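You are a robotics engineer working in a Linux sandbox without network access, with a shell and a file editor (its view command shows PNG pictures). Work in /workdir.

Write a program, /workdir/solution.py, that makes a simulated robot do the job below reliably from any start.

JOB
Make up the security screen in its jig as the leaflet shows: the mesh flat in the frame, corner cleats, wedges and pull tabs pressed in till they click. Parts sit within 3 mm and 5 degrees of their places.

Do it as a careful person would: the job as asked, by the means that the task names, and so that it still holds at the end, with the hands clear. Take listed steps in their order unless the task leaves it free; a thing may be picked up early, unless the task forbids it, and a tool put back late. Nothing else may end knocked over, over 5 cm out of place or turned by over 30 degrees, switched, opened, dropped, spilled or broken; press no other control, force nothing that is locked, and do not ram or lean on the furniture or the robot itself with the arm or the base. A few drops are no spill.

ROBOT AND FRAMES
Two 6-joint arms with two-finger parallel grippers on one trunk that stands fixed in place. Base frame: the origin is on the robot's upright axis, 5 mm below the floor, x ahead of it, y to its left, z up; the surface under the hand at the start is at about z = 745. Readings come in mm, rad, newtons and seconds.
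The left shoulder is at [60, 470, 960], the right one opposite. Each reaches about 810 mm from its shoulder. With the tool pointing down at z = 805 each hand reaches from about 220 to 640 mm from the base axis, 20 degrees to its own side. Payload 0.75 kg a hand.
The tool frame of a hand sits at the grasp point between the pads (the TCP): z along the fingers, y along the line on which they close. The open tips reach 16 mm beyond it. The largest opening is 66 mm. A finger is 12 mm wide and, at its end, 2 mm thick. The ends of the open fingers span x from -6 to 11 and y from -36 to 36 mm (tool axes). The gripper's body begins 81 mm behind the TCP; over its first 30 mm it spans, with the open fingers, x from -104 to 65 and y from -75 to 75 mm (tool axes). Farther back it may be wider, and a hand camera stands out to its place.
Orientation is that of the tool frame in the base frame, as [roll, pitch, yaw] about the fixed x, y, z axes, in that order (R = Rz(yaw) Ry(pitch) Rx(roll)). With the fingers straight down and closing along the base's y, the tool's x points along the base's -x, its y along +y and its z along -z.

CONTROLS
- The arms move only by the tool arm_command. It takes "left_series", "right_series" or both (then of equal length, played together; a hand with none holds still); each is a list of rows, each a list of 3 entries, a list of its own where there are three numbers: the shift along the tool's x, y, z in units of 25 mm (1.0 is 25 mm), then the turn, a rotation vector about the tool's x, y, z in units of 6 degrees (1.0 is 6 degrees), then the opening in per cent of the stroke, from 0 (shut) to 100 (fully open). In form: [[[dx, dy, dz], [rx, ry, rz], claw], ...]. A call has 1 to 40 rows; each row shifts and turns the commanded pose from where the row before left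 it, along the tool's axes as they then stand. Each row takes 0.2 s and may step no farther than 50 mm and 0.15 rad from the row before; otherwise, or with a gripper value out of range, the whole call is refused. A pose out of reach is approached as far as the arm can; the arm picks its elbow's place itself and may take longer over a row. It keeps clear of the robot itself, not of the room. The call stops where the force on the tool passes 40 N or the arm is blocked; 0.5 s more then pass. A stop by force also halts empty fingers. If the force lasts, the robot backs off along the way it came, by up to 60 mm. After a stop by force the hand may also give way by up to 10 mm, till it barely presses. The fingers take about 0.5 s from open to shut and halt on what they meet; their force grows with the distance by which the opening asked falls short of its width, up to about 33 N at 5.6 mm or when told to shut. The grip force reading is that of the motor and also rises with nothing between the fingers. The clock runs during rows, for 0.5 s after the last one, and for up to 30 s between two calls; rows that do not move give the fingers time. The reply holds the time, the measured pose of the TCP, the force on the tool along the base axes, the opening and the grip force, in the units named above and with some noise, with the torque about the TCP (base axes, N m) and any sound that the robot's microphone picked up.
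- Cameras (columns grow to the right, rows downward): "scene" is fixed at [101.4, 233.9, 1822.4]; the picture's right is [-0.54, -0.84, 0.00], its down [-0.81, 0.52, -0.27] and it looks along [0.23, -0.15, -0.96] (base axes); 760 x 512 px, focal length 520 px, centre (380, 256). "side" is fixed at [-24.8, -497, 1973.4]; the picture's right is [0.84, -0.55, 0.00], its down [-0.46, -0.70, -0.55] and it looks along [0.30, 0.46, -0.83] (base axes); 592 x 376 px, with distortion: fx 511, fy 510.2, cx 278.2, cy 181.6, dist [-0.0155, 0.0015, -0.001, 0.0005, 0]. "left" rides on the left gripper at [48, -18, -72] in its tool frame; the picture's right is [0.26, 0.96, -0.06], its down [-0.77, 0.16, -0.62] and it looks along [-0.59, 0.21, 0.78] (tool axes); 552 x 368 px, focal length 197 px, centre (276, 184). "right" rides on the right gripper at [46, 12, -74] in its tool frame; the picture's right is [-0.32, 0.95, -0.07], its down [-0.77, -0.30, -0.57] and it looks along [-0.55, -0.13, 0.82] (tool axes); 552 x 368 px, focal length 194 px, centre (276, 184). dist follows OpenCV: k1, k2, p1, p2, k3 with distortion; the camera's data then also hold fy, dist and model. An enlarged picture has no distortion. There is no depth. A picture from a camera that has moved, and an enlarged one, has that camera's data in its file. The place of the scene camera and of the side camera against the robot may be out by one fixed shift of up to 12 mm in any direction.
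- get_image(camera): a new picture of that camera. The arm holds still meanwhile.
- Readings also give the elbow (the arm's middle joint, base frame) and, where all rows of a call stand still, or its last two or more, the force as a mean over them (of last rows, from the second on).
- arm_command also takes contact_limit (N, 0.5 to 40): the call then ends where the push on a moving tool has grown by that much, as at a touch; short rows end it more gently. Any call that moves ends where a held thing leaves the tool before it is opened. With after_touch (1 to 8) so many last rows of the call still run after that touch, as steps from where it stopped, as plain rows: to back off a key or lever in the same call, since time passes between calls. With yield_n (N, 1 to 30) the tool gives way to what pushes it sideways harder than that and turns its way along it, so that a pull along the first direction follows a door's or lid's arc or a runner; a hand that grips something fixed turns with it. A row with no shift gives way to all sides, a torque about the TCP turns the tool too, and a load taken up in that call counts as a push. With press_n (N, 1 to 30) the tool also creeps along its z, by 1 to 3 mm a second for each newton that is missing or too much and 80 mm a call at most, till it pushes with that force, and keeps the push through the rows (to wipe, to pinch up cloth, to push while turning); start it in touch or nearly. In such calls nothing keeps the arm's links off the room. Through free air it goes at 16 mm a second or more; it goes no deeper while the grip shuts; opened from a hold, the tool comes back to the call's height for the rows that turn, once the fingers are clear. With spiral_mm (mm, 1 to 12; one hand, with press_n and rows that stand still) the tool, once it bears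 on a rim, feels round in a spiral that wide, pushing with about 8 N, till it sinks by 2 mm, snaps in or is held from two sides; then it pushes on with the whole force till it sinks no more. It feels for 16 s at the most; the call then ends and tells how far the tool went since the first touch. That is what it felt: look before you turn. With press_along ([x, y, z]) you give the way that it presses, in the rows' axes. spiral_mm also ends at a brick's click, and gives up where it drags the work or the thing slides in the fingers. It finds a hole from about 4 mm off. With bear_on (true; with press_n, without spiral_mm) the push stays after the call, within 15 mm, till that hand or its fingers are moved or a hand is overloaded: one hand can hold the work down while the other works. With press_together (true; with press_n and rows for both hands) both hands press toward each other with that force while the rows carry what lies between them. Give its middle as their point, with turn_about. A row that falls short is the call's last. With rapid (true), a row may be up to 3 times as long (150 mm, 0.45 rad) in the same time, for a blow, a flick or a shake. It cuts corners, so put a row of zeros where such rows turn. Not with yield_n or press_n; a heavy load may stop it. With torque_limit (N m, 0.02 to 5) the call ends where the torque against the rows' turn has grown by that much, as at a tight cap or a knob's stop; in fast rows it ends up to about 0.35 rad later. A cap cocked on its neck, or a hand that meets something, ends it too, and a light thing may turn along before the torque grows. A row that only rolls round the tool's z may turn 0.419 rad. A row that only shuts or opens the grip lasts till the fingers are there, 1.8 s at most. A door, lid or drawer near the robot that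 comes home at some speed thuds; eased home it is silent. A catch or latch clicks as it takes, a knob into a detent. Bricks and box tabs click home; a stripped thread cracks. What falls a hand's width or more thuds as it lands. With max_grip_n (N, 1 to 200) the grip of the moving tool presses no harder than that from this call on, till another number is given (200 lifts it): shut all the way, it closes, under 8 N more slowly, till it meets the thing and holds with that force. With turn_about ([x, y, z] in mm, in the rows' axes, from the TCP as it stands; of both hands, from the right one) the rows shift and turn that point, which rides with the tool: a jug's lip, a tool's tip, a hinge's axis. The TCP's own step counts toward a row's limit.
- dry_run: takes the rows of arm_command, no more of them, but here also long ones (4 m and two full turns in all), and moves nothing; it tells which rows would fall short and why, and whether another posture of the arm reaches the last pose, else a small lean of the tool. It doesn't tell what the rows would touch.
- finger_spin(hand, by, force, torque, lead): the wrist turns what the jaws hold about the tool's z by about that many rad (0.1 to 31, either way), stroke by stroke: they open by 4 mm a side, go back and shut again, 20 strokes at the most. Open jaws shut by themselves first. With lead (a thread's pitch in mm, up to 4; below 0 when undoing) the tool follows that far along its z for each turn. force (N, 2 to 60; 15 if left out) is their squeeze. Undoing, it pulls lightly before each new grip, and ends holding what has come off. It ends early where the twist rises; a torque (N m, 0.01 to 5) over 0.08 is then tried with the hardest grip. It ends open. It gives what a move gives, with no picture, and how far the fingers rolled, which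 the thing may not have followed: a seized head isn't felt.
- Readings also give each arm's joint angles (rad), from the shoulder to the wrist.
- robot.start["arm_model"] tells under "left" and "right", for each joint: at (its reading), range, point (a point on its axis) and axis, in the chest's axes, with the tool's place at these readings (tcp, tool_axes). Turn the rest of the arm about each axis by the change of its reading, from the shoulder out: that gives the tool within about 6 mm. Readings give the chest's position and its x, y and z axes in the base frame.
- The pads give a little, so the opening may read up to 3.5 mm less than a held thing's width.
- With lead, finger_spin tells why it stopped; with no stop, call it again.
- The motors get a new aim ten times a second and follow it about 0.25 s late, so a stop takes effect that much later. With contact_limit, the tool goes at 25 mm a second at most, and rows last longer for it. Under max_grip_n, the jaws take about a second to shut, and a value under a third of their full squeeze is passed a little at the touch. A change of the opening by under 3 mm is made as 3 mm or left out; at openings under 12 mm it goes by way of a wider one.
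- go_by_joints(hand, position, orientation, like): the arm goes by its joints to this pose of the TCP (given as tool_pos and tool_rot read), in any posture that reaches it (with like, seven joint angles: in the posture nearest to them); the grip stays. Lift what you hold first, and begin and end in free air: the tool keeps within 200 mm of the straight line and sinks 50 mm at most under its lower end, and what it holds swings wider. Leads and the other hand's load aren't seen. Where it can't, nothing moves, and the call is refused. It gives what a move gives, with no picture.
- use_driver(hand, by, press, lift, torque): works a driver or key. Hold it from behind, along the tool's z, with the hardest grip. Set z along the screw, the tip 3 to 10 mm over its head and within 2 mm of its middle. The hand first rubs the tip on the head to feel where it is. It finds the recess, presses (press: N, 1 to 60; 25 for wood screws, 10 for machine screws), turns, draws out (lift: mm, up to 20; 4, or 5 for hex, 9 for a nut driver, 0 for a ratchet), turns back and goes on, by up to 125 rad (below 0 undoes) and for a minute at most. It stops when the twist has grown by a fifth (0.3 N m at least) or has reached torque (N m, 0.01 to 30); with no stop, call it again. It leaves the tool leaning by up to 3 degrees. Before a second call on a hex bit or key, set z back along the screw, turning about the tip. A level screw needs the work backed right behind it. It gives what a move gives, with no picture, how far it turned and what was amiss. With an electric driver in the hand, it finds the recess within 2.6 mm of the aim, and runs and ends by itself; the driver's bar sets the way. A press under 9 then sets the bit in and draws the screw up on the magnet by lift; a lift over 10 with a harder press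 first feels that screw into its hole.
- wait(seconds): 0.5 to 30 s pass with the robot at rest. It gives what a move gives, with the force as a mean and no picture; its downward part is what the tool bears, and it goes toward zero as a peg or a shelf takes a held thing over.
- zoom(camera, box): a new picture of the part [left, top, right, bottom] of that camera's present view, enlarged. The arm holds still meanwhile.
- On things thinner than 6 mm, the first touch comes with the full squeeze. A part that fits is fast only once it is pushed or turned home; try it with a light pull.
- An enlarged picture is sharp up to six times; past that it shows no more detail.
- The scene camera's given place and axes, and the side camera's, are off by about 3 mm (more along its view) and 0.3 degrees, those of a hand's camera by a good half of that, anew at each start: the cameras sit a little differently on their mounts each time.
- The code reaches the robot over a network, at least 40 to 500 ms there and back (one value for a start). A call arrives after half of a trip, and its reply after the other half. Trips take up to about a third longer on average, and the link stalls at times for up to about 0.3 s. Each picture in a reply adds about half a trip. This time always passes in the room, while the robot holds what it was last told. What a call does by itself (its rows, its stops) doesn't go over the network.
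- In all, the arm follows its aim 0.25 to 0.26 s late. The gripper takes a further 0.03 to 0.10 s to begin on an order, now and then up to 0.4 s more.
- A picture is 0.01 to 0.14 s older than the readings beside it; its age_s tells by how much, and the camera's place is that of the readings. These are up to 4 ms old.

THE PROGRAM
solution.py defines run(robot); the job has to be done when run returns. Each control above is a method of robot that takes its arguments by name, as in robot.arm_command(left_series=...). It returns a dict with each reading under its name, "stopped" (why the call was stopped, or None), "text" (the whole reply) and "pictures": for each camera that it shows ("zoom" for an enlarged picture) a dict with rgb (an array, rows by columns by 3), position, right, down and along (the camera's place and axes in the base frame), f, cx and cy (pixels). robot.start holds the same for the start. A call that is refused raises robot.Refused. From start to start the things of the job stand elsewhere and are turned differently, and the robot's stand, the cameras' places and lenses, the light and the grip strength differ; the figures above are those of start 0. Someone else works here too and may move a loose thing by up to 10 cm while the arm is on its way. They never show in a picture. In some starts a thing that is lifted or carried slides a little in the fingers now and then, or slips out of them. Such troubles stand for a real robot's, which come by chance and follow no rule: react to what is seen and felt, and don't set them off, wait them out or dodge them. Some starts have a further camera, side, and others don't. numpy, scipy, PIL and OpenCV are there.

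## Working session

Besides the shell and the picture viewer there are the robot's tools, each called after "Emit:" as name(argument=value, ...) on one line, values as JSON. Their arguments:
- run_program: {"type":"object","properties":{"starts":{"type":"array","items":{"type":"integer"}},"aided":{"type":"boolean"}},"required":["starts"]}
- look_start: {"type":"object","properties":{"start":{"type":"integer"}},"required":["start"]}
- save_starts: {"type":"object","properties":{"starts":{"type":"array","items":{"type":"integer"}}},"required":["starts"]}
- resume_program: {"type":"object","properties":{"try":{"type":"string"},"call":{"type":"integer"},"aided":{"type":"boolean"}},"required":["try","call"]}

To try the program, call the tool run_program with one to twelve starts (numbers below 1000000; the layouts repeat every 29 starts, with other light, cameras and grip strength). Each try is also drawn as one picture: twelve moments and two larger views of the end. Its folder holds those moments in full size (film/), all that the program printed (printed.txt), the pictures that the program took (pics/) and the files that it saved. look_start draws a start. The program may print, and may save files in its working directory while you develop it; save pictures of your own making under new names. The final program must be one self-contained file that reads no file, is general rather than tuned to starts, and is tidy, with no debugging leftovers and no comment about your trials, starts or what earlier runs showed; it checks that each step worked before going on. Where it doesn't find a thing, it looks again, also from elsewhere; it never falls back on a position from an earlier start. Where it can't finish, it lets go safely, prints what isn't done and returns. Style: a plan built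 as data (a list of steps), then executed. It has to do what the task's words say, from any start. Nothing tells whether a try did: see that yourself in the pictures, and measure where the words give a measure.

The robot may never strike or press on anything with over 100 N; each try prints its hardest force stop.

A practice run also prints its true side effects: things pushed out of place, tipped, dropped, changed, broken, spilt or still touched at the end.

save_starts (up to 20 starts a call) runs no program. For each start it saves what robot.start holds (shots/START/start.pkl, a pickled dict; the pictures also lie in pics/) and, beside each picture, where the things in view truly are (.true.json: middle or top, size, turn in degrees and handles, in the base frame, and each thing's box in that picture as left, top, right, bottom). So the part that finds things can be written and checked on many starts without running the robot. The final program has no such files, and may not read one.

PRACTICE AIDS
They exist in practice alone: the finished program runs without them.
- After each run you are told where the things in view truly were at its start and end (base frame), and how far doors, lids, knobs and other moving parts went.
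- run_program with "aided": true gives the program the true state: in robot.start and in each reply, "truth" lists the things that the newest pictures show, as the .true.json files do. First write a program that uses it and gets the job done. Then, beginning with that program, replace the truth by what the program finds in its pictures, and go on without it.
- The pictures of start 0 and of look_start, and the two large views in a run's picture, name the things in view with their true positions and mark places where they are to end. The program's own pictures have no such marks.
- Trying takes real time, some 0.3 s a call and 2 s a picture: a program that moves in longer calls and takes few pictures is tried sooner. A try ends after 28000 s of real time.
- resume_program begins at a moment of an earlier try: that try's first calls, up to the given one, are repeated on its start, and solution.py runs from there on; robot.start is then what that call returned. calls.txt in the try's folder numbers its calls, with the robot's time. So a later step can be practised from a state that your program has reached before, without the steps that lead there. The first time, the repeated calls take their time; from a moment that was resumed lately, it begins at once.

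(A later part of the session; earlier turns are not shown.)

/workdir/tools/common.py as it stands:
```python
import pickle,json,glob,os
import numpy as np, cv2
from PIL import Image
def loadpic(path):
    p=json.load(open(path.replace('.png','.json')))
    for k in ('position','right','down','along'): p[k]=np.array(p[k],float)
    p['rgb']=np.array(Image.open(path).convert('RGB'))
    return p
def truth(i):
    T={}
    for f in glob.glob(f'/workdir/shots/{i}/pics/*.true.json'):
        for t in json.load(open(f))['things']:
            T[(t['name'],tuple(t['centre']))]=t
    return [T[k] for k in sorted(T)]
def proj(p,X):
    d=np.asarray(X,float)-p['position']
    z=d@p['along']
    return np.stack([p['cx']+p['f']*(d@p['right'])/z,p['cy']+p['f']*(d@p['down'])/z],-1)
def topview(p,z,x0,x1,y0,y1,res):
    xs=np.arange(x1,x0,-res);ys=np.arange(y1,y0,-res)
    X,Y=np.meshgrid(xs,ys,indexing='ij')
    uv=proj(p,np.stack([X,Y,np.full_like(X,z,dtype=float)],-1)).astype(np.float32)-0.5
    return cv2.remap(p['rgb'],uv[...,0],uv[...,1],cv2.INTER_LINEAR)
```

View /tmp/a.png

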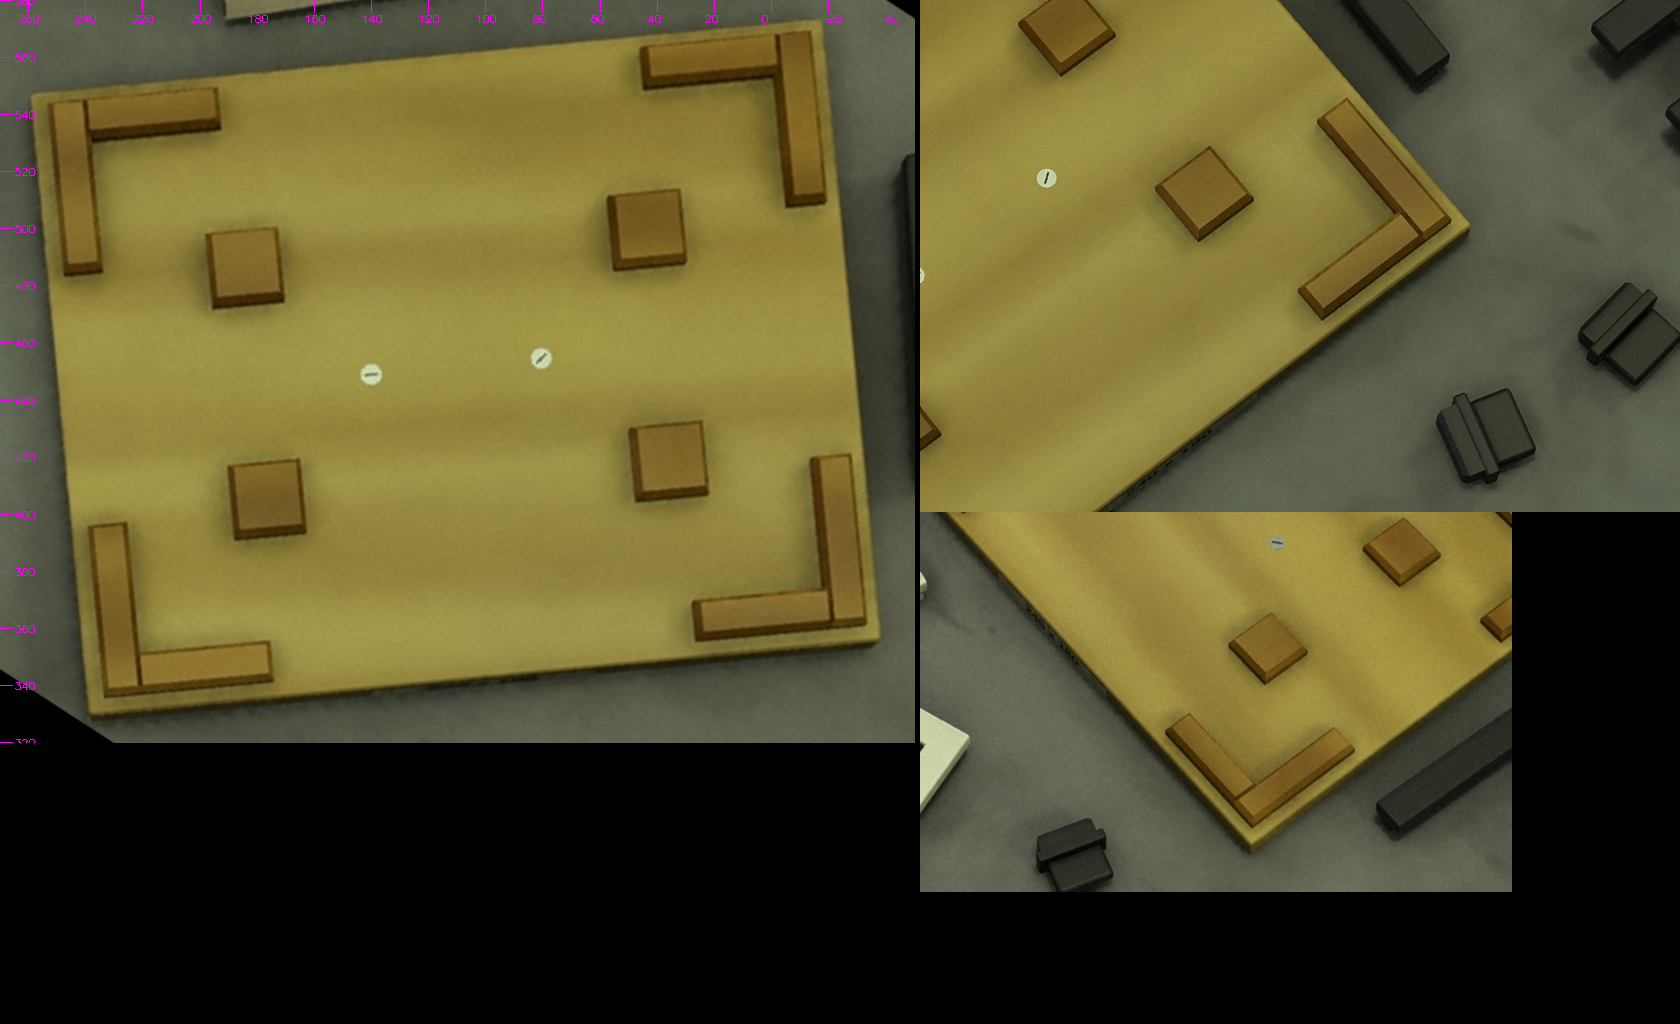

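```bash
cd /workdir; mkdir -p src; cat > src/a_geom.py <<'E'
"""Makes up the small security screen in its jig, in the order of the leaflet.

Every part has a solid model.  The scene camera finds the jig and the loose parts; the hand cameras
match the same models' edges to steer the fingers onto a part and the held part into its seat.
Lengths are in mm, angles in rad, poses are 4 x 4 matrices.
"""
import itertools
from collections import namedtuple

import cv2
import numpy as np
from scipy.spatial import cKDTree
from scipy.spatial.transform import Rotation

DEG = np.pi / 180
X, Y, Z = np.eye(3)


class Trouble(Exception):
    """Something did not work out as it should."""


# ---------------------------------------------------------------- poses

def unit(v):
    return v / np.maximum(np.linalg.norm(v, axis=-1, keepdims=True), 1e-12)


def shift(x, y=None, z=None):
    pose = np.eye(4)
    pose[:3, 3] = x if y is None else (x, y, z)
    return pose


def turn(vector, about=None):
    """The turn by a rotation vector about a point."""
    pose = np.eye(4)
    pose[:3, :3] = cv2.Rodrigues(np.asarray(vector, float))[0]
    if about is not None:
        pose[:3, 3] = about - pose[:3, :3] @ about
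    return pose


def inv(pose):
    back = np.eye(4)
    back[:3, :3] = pose[:3, :3].T
    back[:3, 3] = -pose[:3, :3].T @ pose[:3, 3]
    return back


def apply(pose, points):
    return np.asarray(points, float) @ pose[:3, :3].T + pose[:3, 3]


def rotvec(pose):
    return Rotation.from_matrix(pose[:3, :3]).as_rotvec()


def twisted(pose, twist, about=None):
    """The pose shifted by twist[:3] and turned by twist[3:] about a point (its origin by default)."""
    return shift(twist[:3]) @ turn(twist[3:], pose[:3, 3] if about is None else about) @ pose


def twist_between(start, end, about=None):
    about = start[:3, 3] if about is None else about
    motion = end @ inv(start)
    return np.r_[apply(motion, about) - about, rotvec(motion)]


def wrap(angle):
    return (angle + np.pi) % (2 * np.pi) - np.pi


E
cat > src/b_shape.py <<'E'
# ---------------------------------------------------------------- solid models

class Solid:
    """A convex body through rings of equally many points; its edges may be rounded."""

    def __init__(self, rings, rounding=0.0):
        rings = np.array(rings, float)
        count, sides = rings.shape[:2]
        self.rings, self.rounding = rings, rounding
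        self.corners = rings.reshape(-1, 3)
        self.middle = self.corners.mean(0)
        following = np.roll(rings, -1, 1)
        walls = np.cross(following[1:] - rings[:-1], rings[1:] - following[:-1]).reshape(-1, 3)
        lids = [np.cross(ring[1] - ring[0], ring[2] - ring[0]) for ring in (rings[0], rings[-1])]
        anchors = np.vstack([rings[:-1].reshape(-1, 3), rings[0, 0], rings[-1, 0]])
        normals = unit(np.vstack([walls, lids]))
        self.normals = normals * np.sign(((anchors - self.middle) * normals).sum(1))[:, None]
        self.offsets = (self.normals * anchors).sum(1)
        self.edges = []
        for level, i in itertools.product(range(count), range(sides)):
            below = (level - 1) * sides + i if level else -2
            above = level * sides + i if level < count - 1 else -1
            self.edges.append((rings[level, i], following[level, i], self.normals[below], self.normals[above]))
            if level < count - 1:
                beside = level * sides + (i - 1) % sides
                self.edges.append((rings[level, i], rings[level + 1, i], self.normals[beside], self.normals[above]))

    def distance(self, points):
        """About how far the points lie outside the body; below zero inside."""
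        return (points @ self.normals.T - self.offsets).max(-1)

    def hides(self, eye, points):
        """Which of the points the body hides from the eye."""
        room = self.offsets - 0.06 - 0.45 * self.rounding - self.normals @ eye
        rate = (points - eye) @ self.normals.T
        crossing = room / np.where(np.abs(rate) < 1e-9, 1e-9, rate)
        enters = np.where(rate <= -1e-9, crossing, 0).max(1)
        leaves = np.where(rate > -1e-9, crossing, 1).min(1)
        return np.maximum(enters, 0) < np.minimum(leaves, 1)


class Shape:
    """A union of solids, with points sampled along its true edges."""
    SPACING = 1.5

    def __init__(self, solids):
        self.solids = solids
        self.corners = np.vstack([solid.corners for solid in solids])
        self.low, self.high = self.corners.min(0), self.corners.max(0)
        self.middle = (self.low + self.high) / 2
        self.radius = np.linalg.norm(self.high - self.low) / 2
        rows = []
        for solid in solids:
            for a, b, first, second in solid.edges:
                count = max(1, round(np.linalg.norm(b - a) / self.SPACING))
                points = a + np.outer((np.arange(count) + 0.5) / count, b - a)
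                rest = np.r_[unit(b - a), first, second, solid.rounding]
                rows.append(np.c_[points, np.tile(rest, (count, 1))])
        rows = np.vstack(rows)
        across = np.cross(rows[:, 3:6], rows[:, 6:9])
        filled = sum(self.distance(rows[:, :3] + 0.15 * (np.cos(a) * rows[:, 6:9] + np.sin(a) * across)) < 0
                     for a in (np.arange(24) + 0.5) * np.pi / 12)
        rows = rows[(filled != 12) & (filled < 23)]
        self.points, self.tangents, self.first, self.second = np.split(rows[:, :12], 4, axis=1)
        self.rounding = rows[:, 12]
        self.rank = np.arange(len(rows)) * 0.6180339887 % 1

    def distance(self, points):
        return np.min([solid.distance(points) for solid in self.solids], axis=0)

    def hides(self, eye, points):
        hidden = np.zeros(len(points), bool)
        rays = points - eye
        rays = np.where(np.abs(rays) < 1e-9, 1e-9, rays)
        a, b = (self.low - eye) / rays, (self.high - eye) / rays
        near = np.flatnonzero(np.maximum(np.minimum(a, b).max(1), 0) < np.minimum(np.maximum(a, b).min(1), 1))
        for solid in self.solids:
            if len(near):
                behind = solid.hides(eye, points[near])
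                hidden[near[behind]] = True
                near = near[~behind]
        return hidden


def block(xs, ys, zs, rounding=0.0, top=(0, 0), foot=(0, 0)):
    """A box; top and foot give the width and height of a chamfer there."""
    (x0, x1), (y0, y1), (z0, z1) = sorted(xs), sorted(ys), zs
    levels = [(z0, foot[0])] + [(z0 + foot[1], 0)] * (foot[0] > 0) + [(z1 - top[1], 0)] * (top[0] > 0) + [(z1, top[0])]
    return Solid([[(x0 + d, y0 + d, z), (x1 - d, y0 + d, z), (x1 - d, y1 - d, z), (x0 + d, y1 - d, z)]
                  for z, d in levels], rounding)


E
cat > dev/dims.py <<'E'
import sys; sys.path.insert(0,'/workdir/tools')
from common import loadpic,Image,glob
exec(open('/workdir/src/a_geom.py').read()+open('/workdir/src/b_shape.py').read().split('def jig_solids')[0])
from scipy.optimize import least_squares
np.set_printoptions(linewidth=200,suppress=True,precision=2)
def campose(p):
    T=np.eye(4); U,_,V=np.linalg.svd(np.c_[p['right'],p['down'],p['along']]); T[:3,:3]=U@V; T[:3,3]=p['position']; return T
def pr(p,Pc): return np.c_[p['cx']-.5+p['f']*Pc[:,0]/Pc[:,2],p['cy']-.5+p['f']*Pc[:,1]/Pc[:,2]]
def edges(solids):
    return np.array([np.r_[a,b,n1,n2,s.rounding] for s in solids for a,b,n1,n2 in s.edges])
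def pts(E,idx,t,eye):
    e=E[idx]; P=e[:,:3]+(e[:,3:6]-e[:,:3])*t[:,None]; T=unit(e[:,3:6]-e[:,:3]); n1,n2,r=e[:,6:9],e[:,9:12],e[:,12:13]
    ray=P-eye; sil=((ray*n1).sum(1)*(ray*n2).sum(1)<0)
    n=unit(np.cross(ray,T)); n*=np.sign((n*(n1+n2)).sum(1))[:,None]
    n=np.where(sil[:,None],n,unit(n1+n2))
    return P-r*(n1+n2)+r*n,T,sil,P
def measure(p,uv,n,L,sig):
    if 'img' not in p: p['img']=cv2.GaussianBlur(np.log(p['rgb'].astype(np.float32)+20),(0,0),0.7)
    ts=np.arange(-L-1,L+1.01,0.5); tg=np.c_[-n[:,1],n[:,0]]; prof=0
    for o in(-2,-1,0,1,2):
        Q=(uv+tg*o)[:,None]+ts[None,:,None]*n[:,None]; prof=prof+cv2.remap(p['img'],Q[...,0].astype('f4'),Q[...,1].astype('f4'),cv2.INTER_LINEAR,borderMode=cv2.BORDER_REPLICATE)/5
    g=np.linalg.norm(prof[:,2:]-prof[:,:-2],axis=2); ts=ts[1:-1]
    pk=(g[:,1:-1]>=g[:,:-2])&(g[:,1:-1]>g[:,2:])&(g[:,1:-1]>0.035)
    sc=pk*np.sqrt(g[:,1:-1])*np.exp(-ts[1:-1]**2/2/sig**2); k=sc.argmax(1); ok=sc.max(1)>0; i=np.arange(len(k))
    a,b,c=g[i,k],g[i,k+1],g[i,k+2]
    return ts[k+1]+0.5*0.5*(a-c)/np.minimum(a-2*b+c,-1e-9)*ok,ok,b
def fitdims(make,par,sd,views,sched,out='/tmp/a.png',cols=3,g=0.6):
    # views: dict(p=pic,T=obj->cam,sd=(pos,rot), mask=fn)
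    names=list(par); x0=np.array([par[k] for k in names],float); x=x0.copy(); sdv=np.array([sd.get(k,1.0) for k in names])
    for v in views: v['T0']=v['T'].copy()
    for sig,free in sched:
        S=make(**dict(zip(names,x))); E=edges(S); sh=Shape(S)
        dE=[edges(make(**dict(zip(names,x+1e-3*np.eye(len(x))[j])))) for j in range(len(x))]
        N=len(x)+6*len(views); H=np.zeros((N,N)); G=np.zeros(N)
        for vi,v in enumerate(views):
            p=v['p'];T=v['T'];eye=inv(T)[:3,3]; Hh,W=p['rgb'].shape[:2]
            la=np.linalg.norm(pr(p,apply(T,E[:,:3]))-pr(p,apply(T,E[:,3:6])),axis=1); ln=np.linalg.norm(E[:,:3]-E[:,3:6],axis=1)
            cnt=np.clip(la/5,0,150).astype(int); idx=np.repeat(np.arange(len(E)),cnt); t=np.concatenate([(np.arange(c)+.5)/c for c in cnt if c])
            P,Tn,sil,P0=pts(E,idx,t,eye)
            n1=E[idx,6:9];ac=np.cross(Tn,n1)
            filled=sum(sh.distance(P0+0.15*(np.cos(a)*n1+np.sin(a)*ac))<0 for a in (np.arange(24)+.5)*np.pi/12)
            Pc=apply(T,P);uv=pr(p,Pc)
            ok=(filled!=12)&(filled<23)&~sh.hides(eye,P)&(Pc[:,2]>5)&(uv[:,0]>3)&(uv[:,0]<W-4)&(uv[:,1]>3)&(uv[:,1]<Hh-4)&(sil|(E[idx,12]==0))&(np.minimum(t,1-t)*ln[idx]>E[idx,12])
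            if 'mask' in v: ok&=v['mask'](uv,P0)
            idx,t,P,Tn,Pc,uv=idx[ok],t[ok],P[ok],Tn[ok],Pc[ok],uv[ok]
            tg=unit(pr(p,apply(T,P+0.01*Tn))-uv);n=np.c_[-tg[:,1],tg[:,0]]
            d,ok,st=measure(p,uv,n,int(2.5*sig+1),sig)
            c=apply(T,sh.middle); J=np.zeros((len(d),N))
            for j in range(len(x)): J[:,j]=((pr(p,apply(T,pts(dE[j],idx,t,eye)[0]))-uv)*n).sum(1)/1e-3*free
            J[np.abs(J)>100]=0
            o=len(x)+6*vi
            for j in range(6): J[:,o+j]=((pr(p,apply(twisted(T,1e-5*np.eye(6)[j],c),P))-uv)*n).sum(1)/1e-5
            w=ok*np.minimum(1,st/0.15)/(1+(d/(0.5*sig))**2)**2*0.5
            H+=J.T@(J*w[:,None]);G+=J.T@(w*d)
            s=np.repeat(v['sd'],3);H[o:o+6,o:o+6]+=np.diag(1/s**2);G[o:o+6]-=twist_between(v['T0'],T,c)/s**2
            v.update(uv=uv,d=d,ok=ok,c=c)
        H[:len(x),:len(x)]+=np.diag(1/sdv**2);G[:len(x)]-=(x-x0)/sdv**2
        dx=np.linalg.solve(H,G);x+=dx[:len(x)]
        for vi,v in enumerate(views): v['T']=twisted(v['T'],dx[len(x)+6*vi:][:6],v['c'])
    C=np.sqrt(np.diag(np.linalg.inv(H)))
    print(' '.join('%s=%.2f(%.2f)'%(k,a,c) for k,a,c in zip(names,x,C)))
    print('inl',[round(np.mean(v['ok']&(abs(v['d'])<1)),2) for v in views])
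    ims=[]
    for v in views:
        im=(255*(v['p']['rgb']/255.)**g).astype('uint8')
        for u,d,ok in zip(v['uv'],v['d'],v['ok']): cv2.circle(im,(int(u[0]*16),int(u[1]*16)),14,(0,255,255) if ok and abs(d)<1 else (255,0,0),-1,cv2.LINE_AA,4)
        ims.append(cv2.resize(im,(480,320),interpolation=cv2.INTER_AREA))
    while len(ims)%cols: ims.append(ims[0]*0)
    Image.fromarray(np.vstack([np.hstack(ims[k:k+cols]) for k in range(0,len(ims),cols)])).save(out)
    return dict(zip(names,x))
def pnp(p,obj,img,T0=None):
    K=np.array([[p['f'],0,p['cx']-.5],[0,p['f'],p['cy']-.5],[0,0,1]])
    ok,r,t=cv2.solvePnP(np.array(obj,float),np.array(img,float),K,None,flags=cv2.SOLVEPNP_SQPNP)
    return shift(t.ravel())@turn(r.ravel())
def aim(p,T,obj,img):
    # shift + small rotation so that obj points fall on img points
    c=apply(T,np.mean(obj,0))
    f=lambda x:np.r_[(pr(p,apply(twisted(T,x,c),np.array(obj,float)))-img).ravel()/2,x[:3]/15,x[3:]/0.06]
    return twisted(T,least_squares(f,np.zeros(6)).x,c)
Z4=sorted(glob.glob('/workdir/runs/004_start0/pics/*zoom.png'))
E
cat > /tmp/a.py <<'E'
exec(open('/workdir/dev/dims.py').read())
def jig(U,V,th,r,a0,a1,av0,av1,b0,b1,bu0,bu1,h,cw,ch,su0,su1,sv0,sv1,sh):
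    S=[block((-U,U),(-V,V),(-th,0),r)]
    for i,j in itertools.product((1,-1),repeat=2):
        S+=[block((i*a0,i*a1),(j*av0,j*av1),(0,h),top=(cw,ch)),block((i*bu0,i*bu1),(j*b0,j*b1),(0,h),top=(cw,ch)),block((i*su0,i*su1),(j*sv0,j*sv1),(0,sh),top=(cw,ch))]
    return S
par=dict(U=139,V=109,th=12,r=1.5,a0=121,a1=134,av0=42,av1=104,b0=91,b1=104,bu0=73,bu1=121,h=6,cw=1.5,ch=2,su0=58,su1=83,sv0=28,sv1=53,sh=6)
J=shift(451.5,110.5,757)@turn(Z*-84.6*DEG)
V=[]
for k in (0,1,2,3,4):
    p=loadpic(Z4[k]);V.append(dict(p=p,T=inv(campose(p))@J,sd=(3,0.005)))
p=loadpic(Z4[16]);T=aim(p,inv(campose(p))@J,[[30,0,0],[139,-109,0],[70.5,-40.5,6],[70.5,40.5,6]],[[357,31],[331,333],[348,133],[482,35]]); Js=campose(p)@T
for k in (15,16,17,18):
    p=loadpic(Z4[k]);V.append(dict(p=p,T=inv(campose(p))@Js,sd=(10,0.03)))
p=loadpic('/workdir/runs/004_start0/pics/073_zoom.png');V.append(dict(p=p,T=aim(p,inv(campose(p))@J,[[-139,-109,0],[-134,-104,0],[-134,-42,0],[-83,-53,0]],[[160,112],[181,141],[440,186],[342,321]]),sd=(10,0.05)))
for f,o,i in [('057',[[-30,0,0],[30,0,0],[-70.5,40.5,6],[-70.5,-40.5,6],[70.5,40.5,6]],[[284,134],[240,184],[356,128],[282,47],[248,230]]),('060',[[-30,0,0],[30,0,0],[-70.5,40.5,6],[-70.5,-40.5,6],[70.5,-40.5,6]],[[297,109],[314,173],[350,22],[223,70],[285,217]]),('053',[[-30,0,0],[30,0,0],[-70.5,40.5,6],[-70.5,-40.5,6],[70.5,-40.5,6]],[[262,124],[186,114],[296,170],[326,81],[104,37]]),('065',[[-30,0,0],[30,0,0],[-70.5,-40.5,6],[70.5,-40.5,6]],[[320,160],[257,138],[399,127],[218,78]])]:
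    p=loadpic(f'/workdir/runs/003_start0/pics/{f}_left.png')
    dark=cv2.dilate((p['rgb'].max(2)<75).astype('u1'),np.ones((9,9)))
    V.append(dict(p=p,T=aim(p,inv(campose(p))@J,o,i),sd=(10,0.05),mask=lambda uv,P,dark=dark:dark[np.clip(uv[:,1].astype(int),0,367),np.clip(uv[:,0].astype(int),0,551)]==0))
fitdims(jig,par,dict(U=0.3,r=0.3),V,[(6,0)]*2+[(4,0)]*3+[(3,1)]*4+[(2,1)]*6+[(1.5,1)]*4,cols=4,g=1)
for v in V[9:]:
    c=campose(v['p']); Jw=campose(V[0]['p'])@V[0]['T']; t=twist_between(c,Jw@inv(v['T']),apply(c,[0,0,88])); print(t[:3],t[3:]/DEG)
print(Jw)
E
python3 /tmp/a.py
```

```text
Traceback (most recent call last):
  File "/tmp/a.py", line 20, in <module>
    fitdims(jig,par,dict(U=0.3,r=0.3),V,[(6,0)]*2+[(4,0)]*3+[(3,1)]*4+[(2,1)]*6+[(1.5,1)]*4,cols=4,g=1)
    ~~~~~~~^^^^^^^^^^^^^^^^^^^^^^^^^^^^^^^^^^^^^^^^^^^^^^^^^^^^^^^^^^^^^^^^^^^^^^^^^^^^^^^^^^^^^^^^^^^^
  File "<string>", line 32, in fitdims
  File "/tmp/a.py", line 5, in jig
    S+=[block((i*a0,i*a1),(j*av0,j*av1),(0,h),top=(cw,ch)),block((i*bu0,i*bu1),(j*b0,j*b1),(0,h),top=(cw,ch)),block((i*su0,i*su1),(j*sv0,j*sv1),(0,sh),top=(cw,ch))]
        ~~~~~^^^^^^^^^^^^^^^^^^^^^^^^^^^^^^^^^^^^^^^^^^^^^
  File "<string>", line 161, in block
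TypeError: can't multiply sequence by non-int of type 'numpy.bool'
```

View /tmp/a.png

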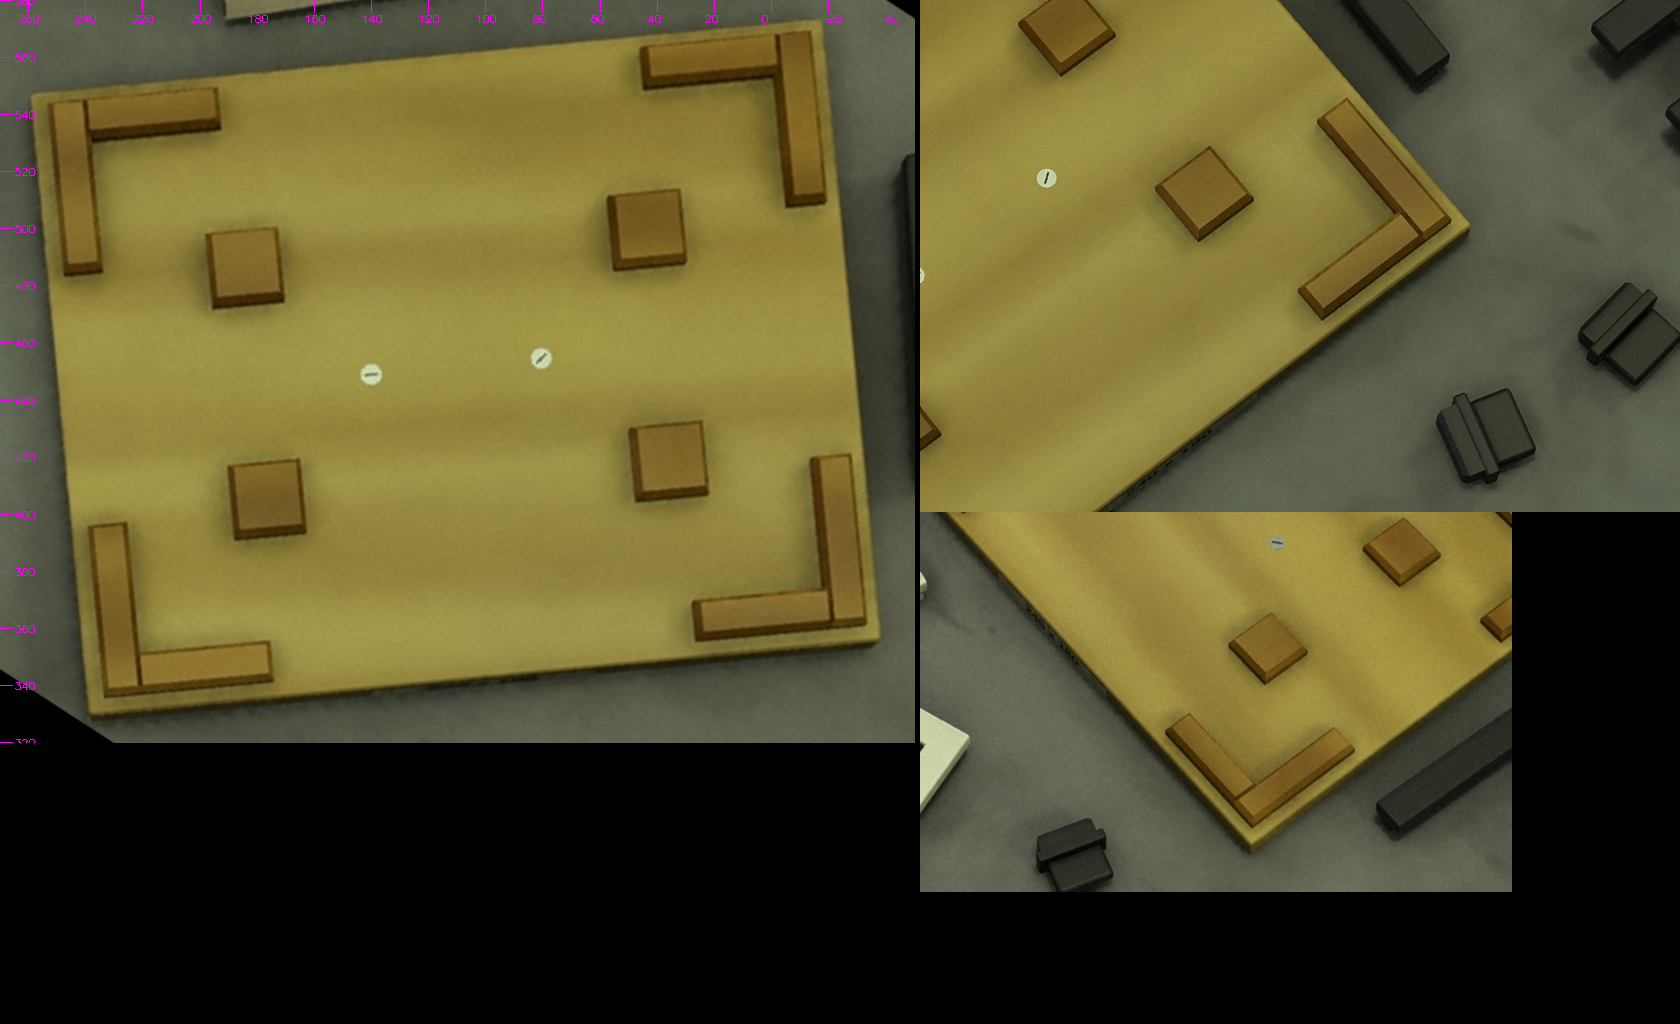

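```bash
cd /workdir; python3 - <<'E'
s=open('src/b_shape.py').read()
s=s.replace("""    levels = [(z0, foot[0])] + [(z0 + foot[1], 0)] * (foot[0] > 0) + [(z1 - top[1], 0)] * (top[0] > 0) + [(z1, top[0])]
""","""    levels = [(z0, foot[0]), (z0 + foot[1], 0)] if foot else [(z0, 0)]
    levels += [(z1 - top[1], 0), (z1, top[0])] if top else [(z1, 0)]
""").replace("top=(0, 0), foot=(0, 0)","top=None, foot=None")
open('src/b_shape.py','w').write(s)
E
rm /tmp/a.png; cp /tmp/a.py dev/dims_jig.py; python3 /tmp/a.py
```

```text
U=139.23(0.14) V=109.43(0.12) th=12.48(0.16) r=1.51(0.16) a0=119.79(0.12) a1=133.78(0.13) av0=42.98(0.09) av1=103.91(0.12) b0=89.95(0.10) b1=103.93(0.11) bu0=74.03(0.10) bu1=121.88(0.15) h=6.70(0.07) cw=1.96(0.02) ch=3.00(0.05) su0=57.70(0.07) su1=83.23(0.09) sv0=27.85(0.04) sv1=53.36(0.07) sh=6.73(0.08)
inl [np.float64(0.9), np.float64(0.97), np.float64(0.94), np.float64(0.97), np.float64(0.95), np.float64(0.93), np.float64(0.93), np.float64(0.91), np.float64(0.92), np.float64(0.94), np.float64(0.91), np.float64(0.92), np.float64(0.93), np.float64(0.49)]
[-1.76  8.16 -0.12] [2.83 1.01 1.06]
[ 0.19  9.99 -0.4 ] [3.19 0.29 1.83]
[-1.84 11.11 -0.95] [3.32 0.31 1.89]
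[ 2.36 10.99 -0.58] [3.29 0.28 1.87]
[-4.21 12.97 -8.76] [-1.74  1.19 -0.47]
[[  0.09   1.    -0.   451.8 ]
 [ -1.     0.09   0.   110.47]
 [  0.     0.     1.   757.05]
 [  0.     0.     0.     1.  ]]
```

View /tmp/a.png

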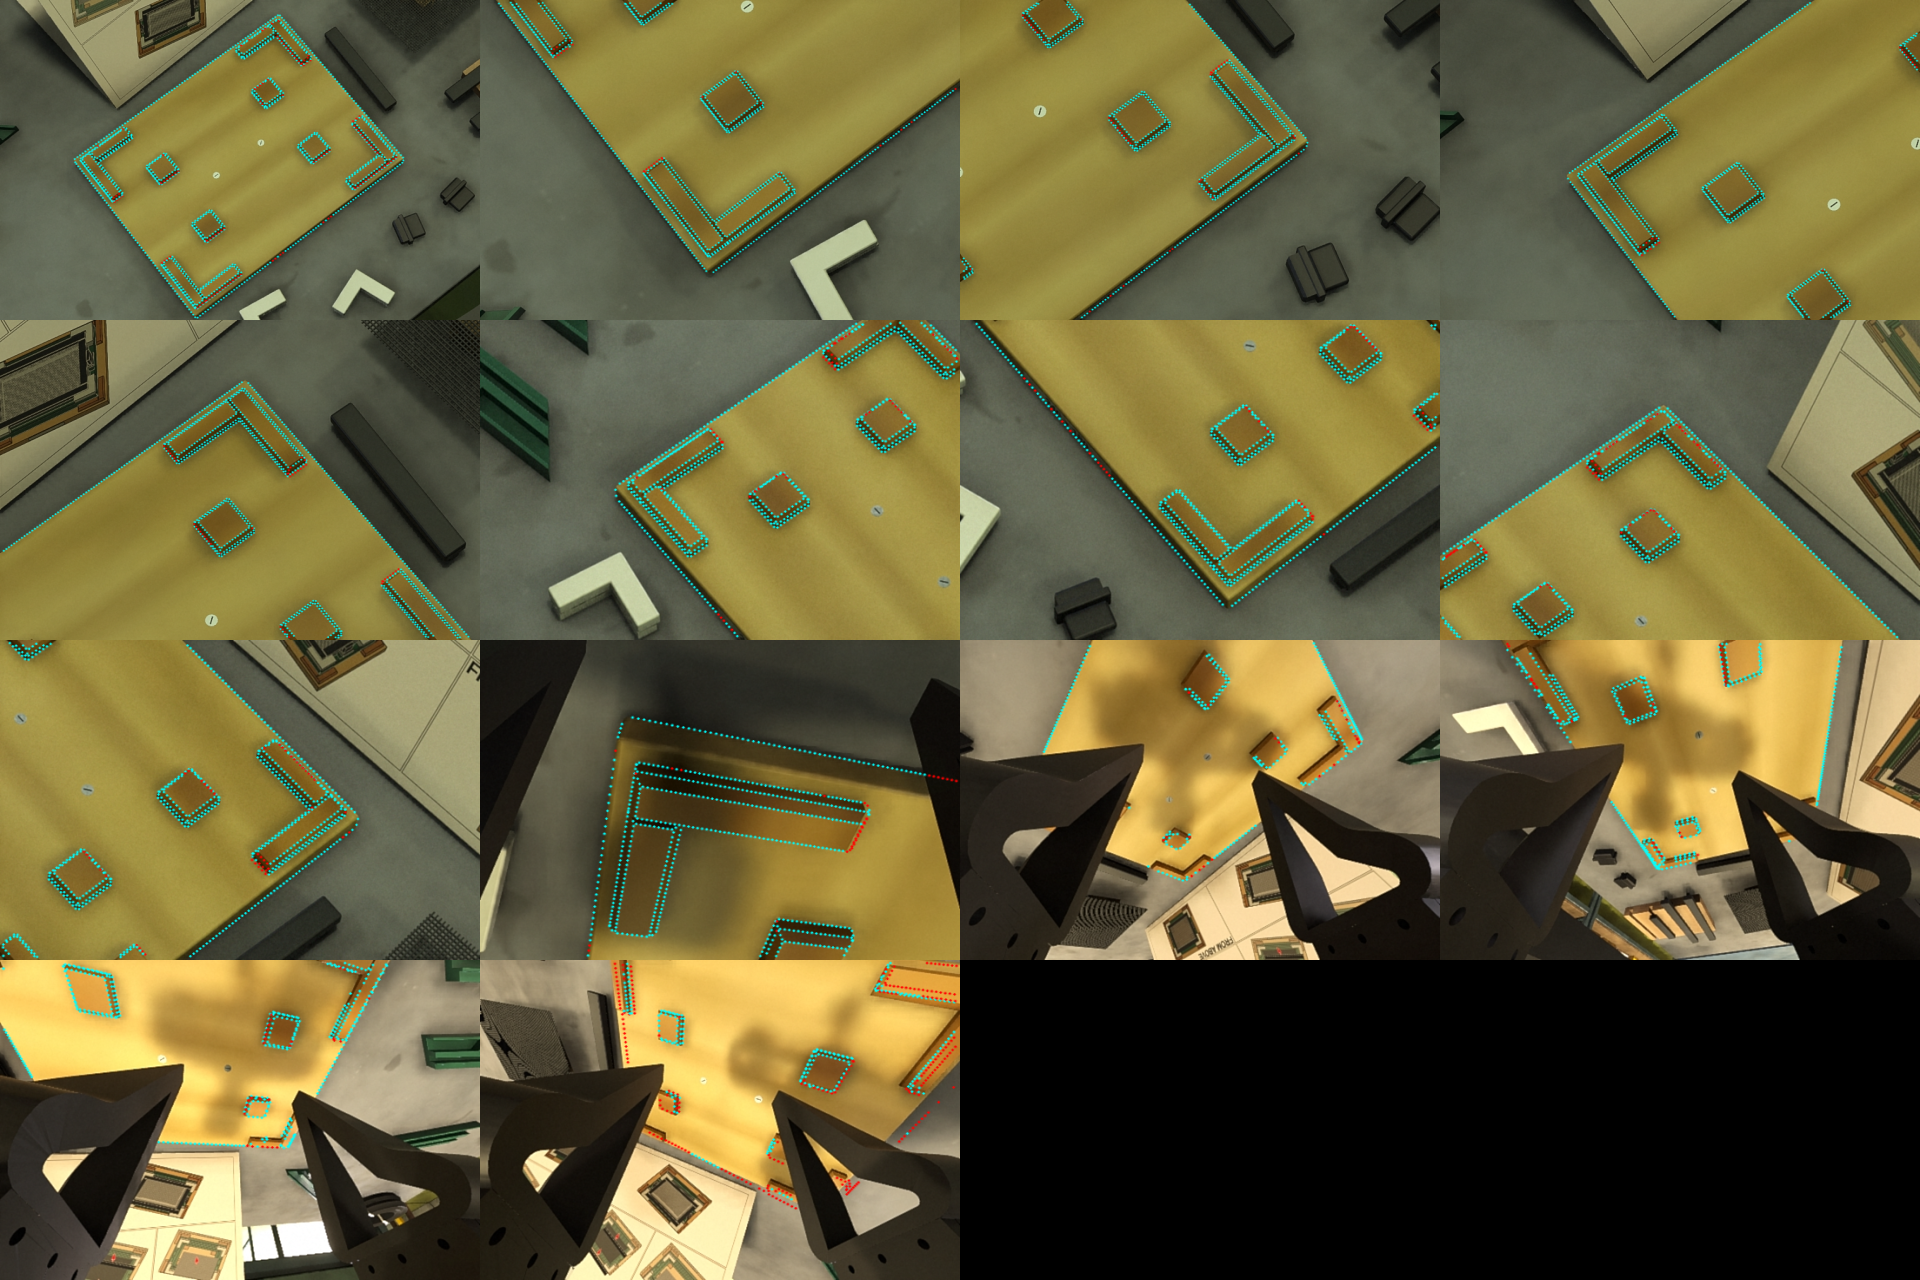

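```bash
cd /workdir; sed -i 's/round(np.mean(v\[.ok.\]&(abs(v\[.d.\])<1)),2)/round(float(np.mean(v["ok"]\&(abs(v["d"])<1))),2)/' dev/dims.py
sed -i 's/par=dict(U=139.*/par=dict(U=140,V=110,th=12,r=1.5,a0=120.4,a1=134.4,av0=42,av1=104.4,b0=90.4,b1=104.4,bu0=73,bu1=122.4,h=7,cw=2,ch=3,su0=58,su1=83.6,sv0=28,sv1=53.6,sh=7)/; s/U=0.3,r=0.3/U=0.01,r=0.3/; s/451.5,110.5,757/452.5,110.2,753/' dev/dims_jig.py; python3 dev/dims_jig.py | head -1
cat > dev/dims_bar.py <<'E'
exec(open('/workdir/dev/dims.py').read())
def bar(L,v1,v2,v3,v4,v5,W,H,f1,f2,hl,hi,r0,r1,hr):
    def strip(a,b,h): return Solid([[(s*(L-a),a,0),(s*(L-b),b,0),(s*(L-b),b,h),(s*(L-a),a,h)] for s in(-1,1)])
    return [strip(0,v1,H),strip(v1,v2,f1),strip(v2,v3,H),strip(v3,v4,f2),strip(v4,v5,hi),strip(v5,W,hl)]+[block((s*r0,s*r1),(v1,v2),(f1,hr)) for s in(1,-1)]
par=dict(L=89.7,v1=2.5,v2=14.5,v3=20.5,v4=27.5,v5=29.5,W=36,H=14,f1=6,f2=6,hl=11.5,hi=14,r0=13.5,r1=19,hr=14)
B=shift(364,419,745)@turn(Z*-74*DEG)@shift(0,-18,0)
V=[]
def add(f,o,i,T=None,mask=None):
    p=loadpic('/workdir/runs/'+f+'.png'); T=pnp(p,o,i) if T is None else aim(p,inv(campose(p))@T,o,i)
    r=p['rgb'].astype(float); green=cv2.dilate((r[...,1]>1.2*r[...,0]+3).astype('u1'),np.ones((7,7))); h,w=green.shape
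    V.append(dict(p=p,T=T,sd=(10,0.05),mask=lambda uv,P:green[np.clip(uv[:,1].astype(int),0,h-1),np.clip(uv[:,0].astype(int),0,w-1)]>0))
add('004_start0/pics/038_zoom',[[-90,0,0],[-90,0,14],[-54,36,11.5]],[[226,102],[220,133],[336,279]],B)
add('004_start0/pics/044_zoom',[[90,0,0],[90,0,14],[54,36,0]],[[388,121],[398,156],[200,214]],B)
add('004_start0/pics/050_zoom',[[13.5,2.5,14],[13.5,14.5,14],[-13.5,2.5,14],[-13.5,14.5,14]],[[227,76],[213,150],[381,118],[357,184]],B)
def back(box,k,rot,off,pt):
    w,h=(box[2]-box[0])*k,(box[3]-box[1])*k; d=np.array(pt,float)-off-[w/2,h/2]; a=rot*DEG
    return (d@np.array([[np.cos(a),np.sin(a)],[-np.sin(a),np.cos(a)]])+[w/2,h/2])/k+box[:2]-0.5
add('007_start0/pics/066_zoom',[[90,0,0],[90,0,14],[54,36,0],[54,36,11.5],[-54,36,0],[-54,36,11.5]],back((170,120,420,270),4,159,(0,-100),[[52,303],[55,135],[636,318],[641,192],[992,225],[997,132]]))
add('007_start0/pics/061_zoom',[[87.5,2.5,6],[87.5,2.5,14],[54,36,0],[54,36,11.5],[75.5,14.5,14],[-70,20,14]],back((200,140,325,265),4,159,(1000,0),[[1037,310],[1042,205],[1458,346],[1468,226],[1217,204],[1376,103]]))
add('007_start0/pics/052_zoom',[[90,0,0],[87.5,2.5,14],[54,36,0],[54,36,11.5],[75.5,14.5,14],[19,2.5,14]],back((175,150,300,255),4,159,(0,480),[[87,812],[124,638],[457,756],[463,636],[270,622],[95,556]]))
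for k in (7,21):
    p=loadpic(Z4[k]); T=inv(campose(p))@B
    r=p['rgb'].astype(float); n,lab,st,ce=cv2.connectedComponentsWithStats(cv2.morphologyEx((r[...,1]>1.3*r[...,0]+2).astype('u1'),cv2.MORPH_CLOSE,np.ones((5,5))))
    c=ce[np.argmin(np.linalg.norm(ce-np.array(r.shape[1::-1])/2,axis=1)+1e4*(st[:,4]<2000)+1e4*(np.arange(n)==0))]
    add(Z4[k][14:-4],[[0,16.5,7]],[c],B); V[-1]['sd']=(5,0.01)
fitdims(bar,par,dict(W=0.02),V,[(4,0)]*4+[(3,1)]*4+[(2,1)]*6+[(1.5,1)]*4,cols=3,g=.6)
E
rm /tmp/a.png; python3 dev/dims_bar.py
```

```text
U=140.00(0.01) V=110.00(0.07) th=12.53(0.16) r=1.57(0.16) a0=120.44(0.04) a1=134.50(0.05) av0=43.19(0.09) av1=104.44(0.08) b0=90.40(0.06) b1=104.45(0.07) bu0=74.43(0.07) bu1=122.54(0.09) h=6.75(0.07) cw=1.97(0.02) ch=3.02(0.05) su0=58.02(0.05) su1=83.68(0.05) sv0=27.99(0.03) sv1=53.63(0.05) sh=6.78(0.09)
L=89.45(0.16) v1=2.32(0.03) v2=14.81(0.03) v3=20.89(0.04) v4=27.36(0.04) v5=29.35(0.06) W=36.00(0.02) H=13.81(0.09) f1=5.92(0.09) f2=6.02(0.11) hl=11.27(0.11) hi=13.80(0.11) r0=13.33(0.05) r1=19.04(0.06) hr=13.55(0.12)
inl [0.95, 0.86, 0.97, 0.88, 0.92, 0.93, 0.99, 0.97]
```

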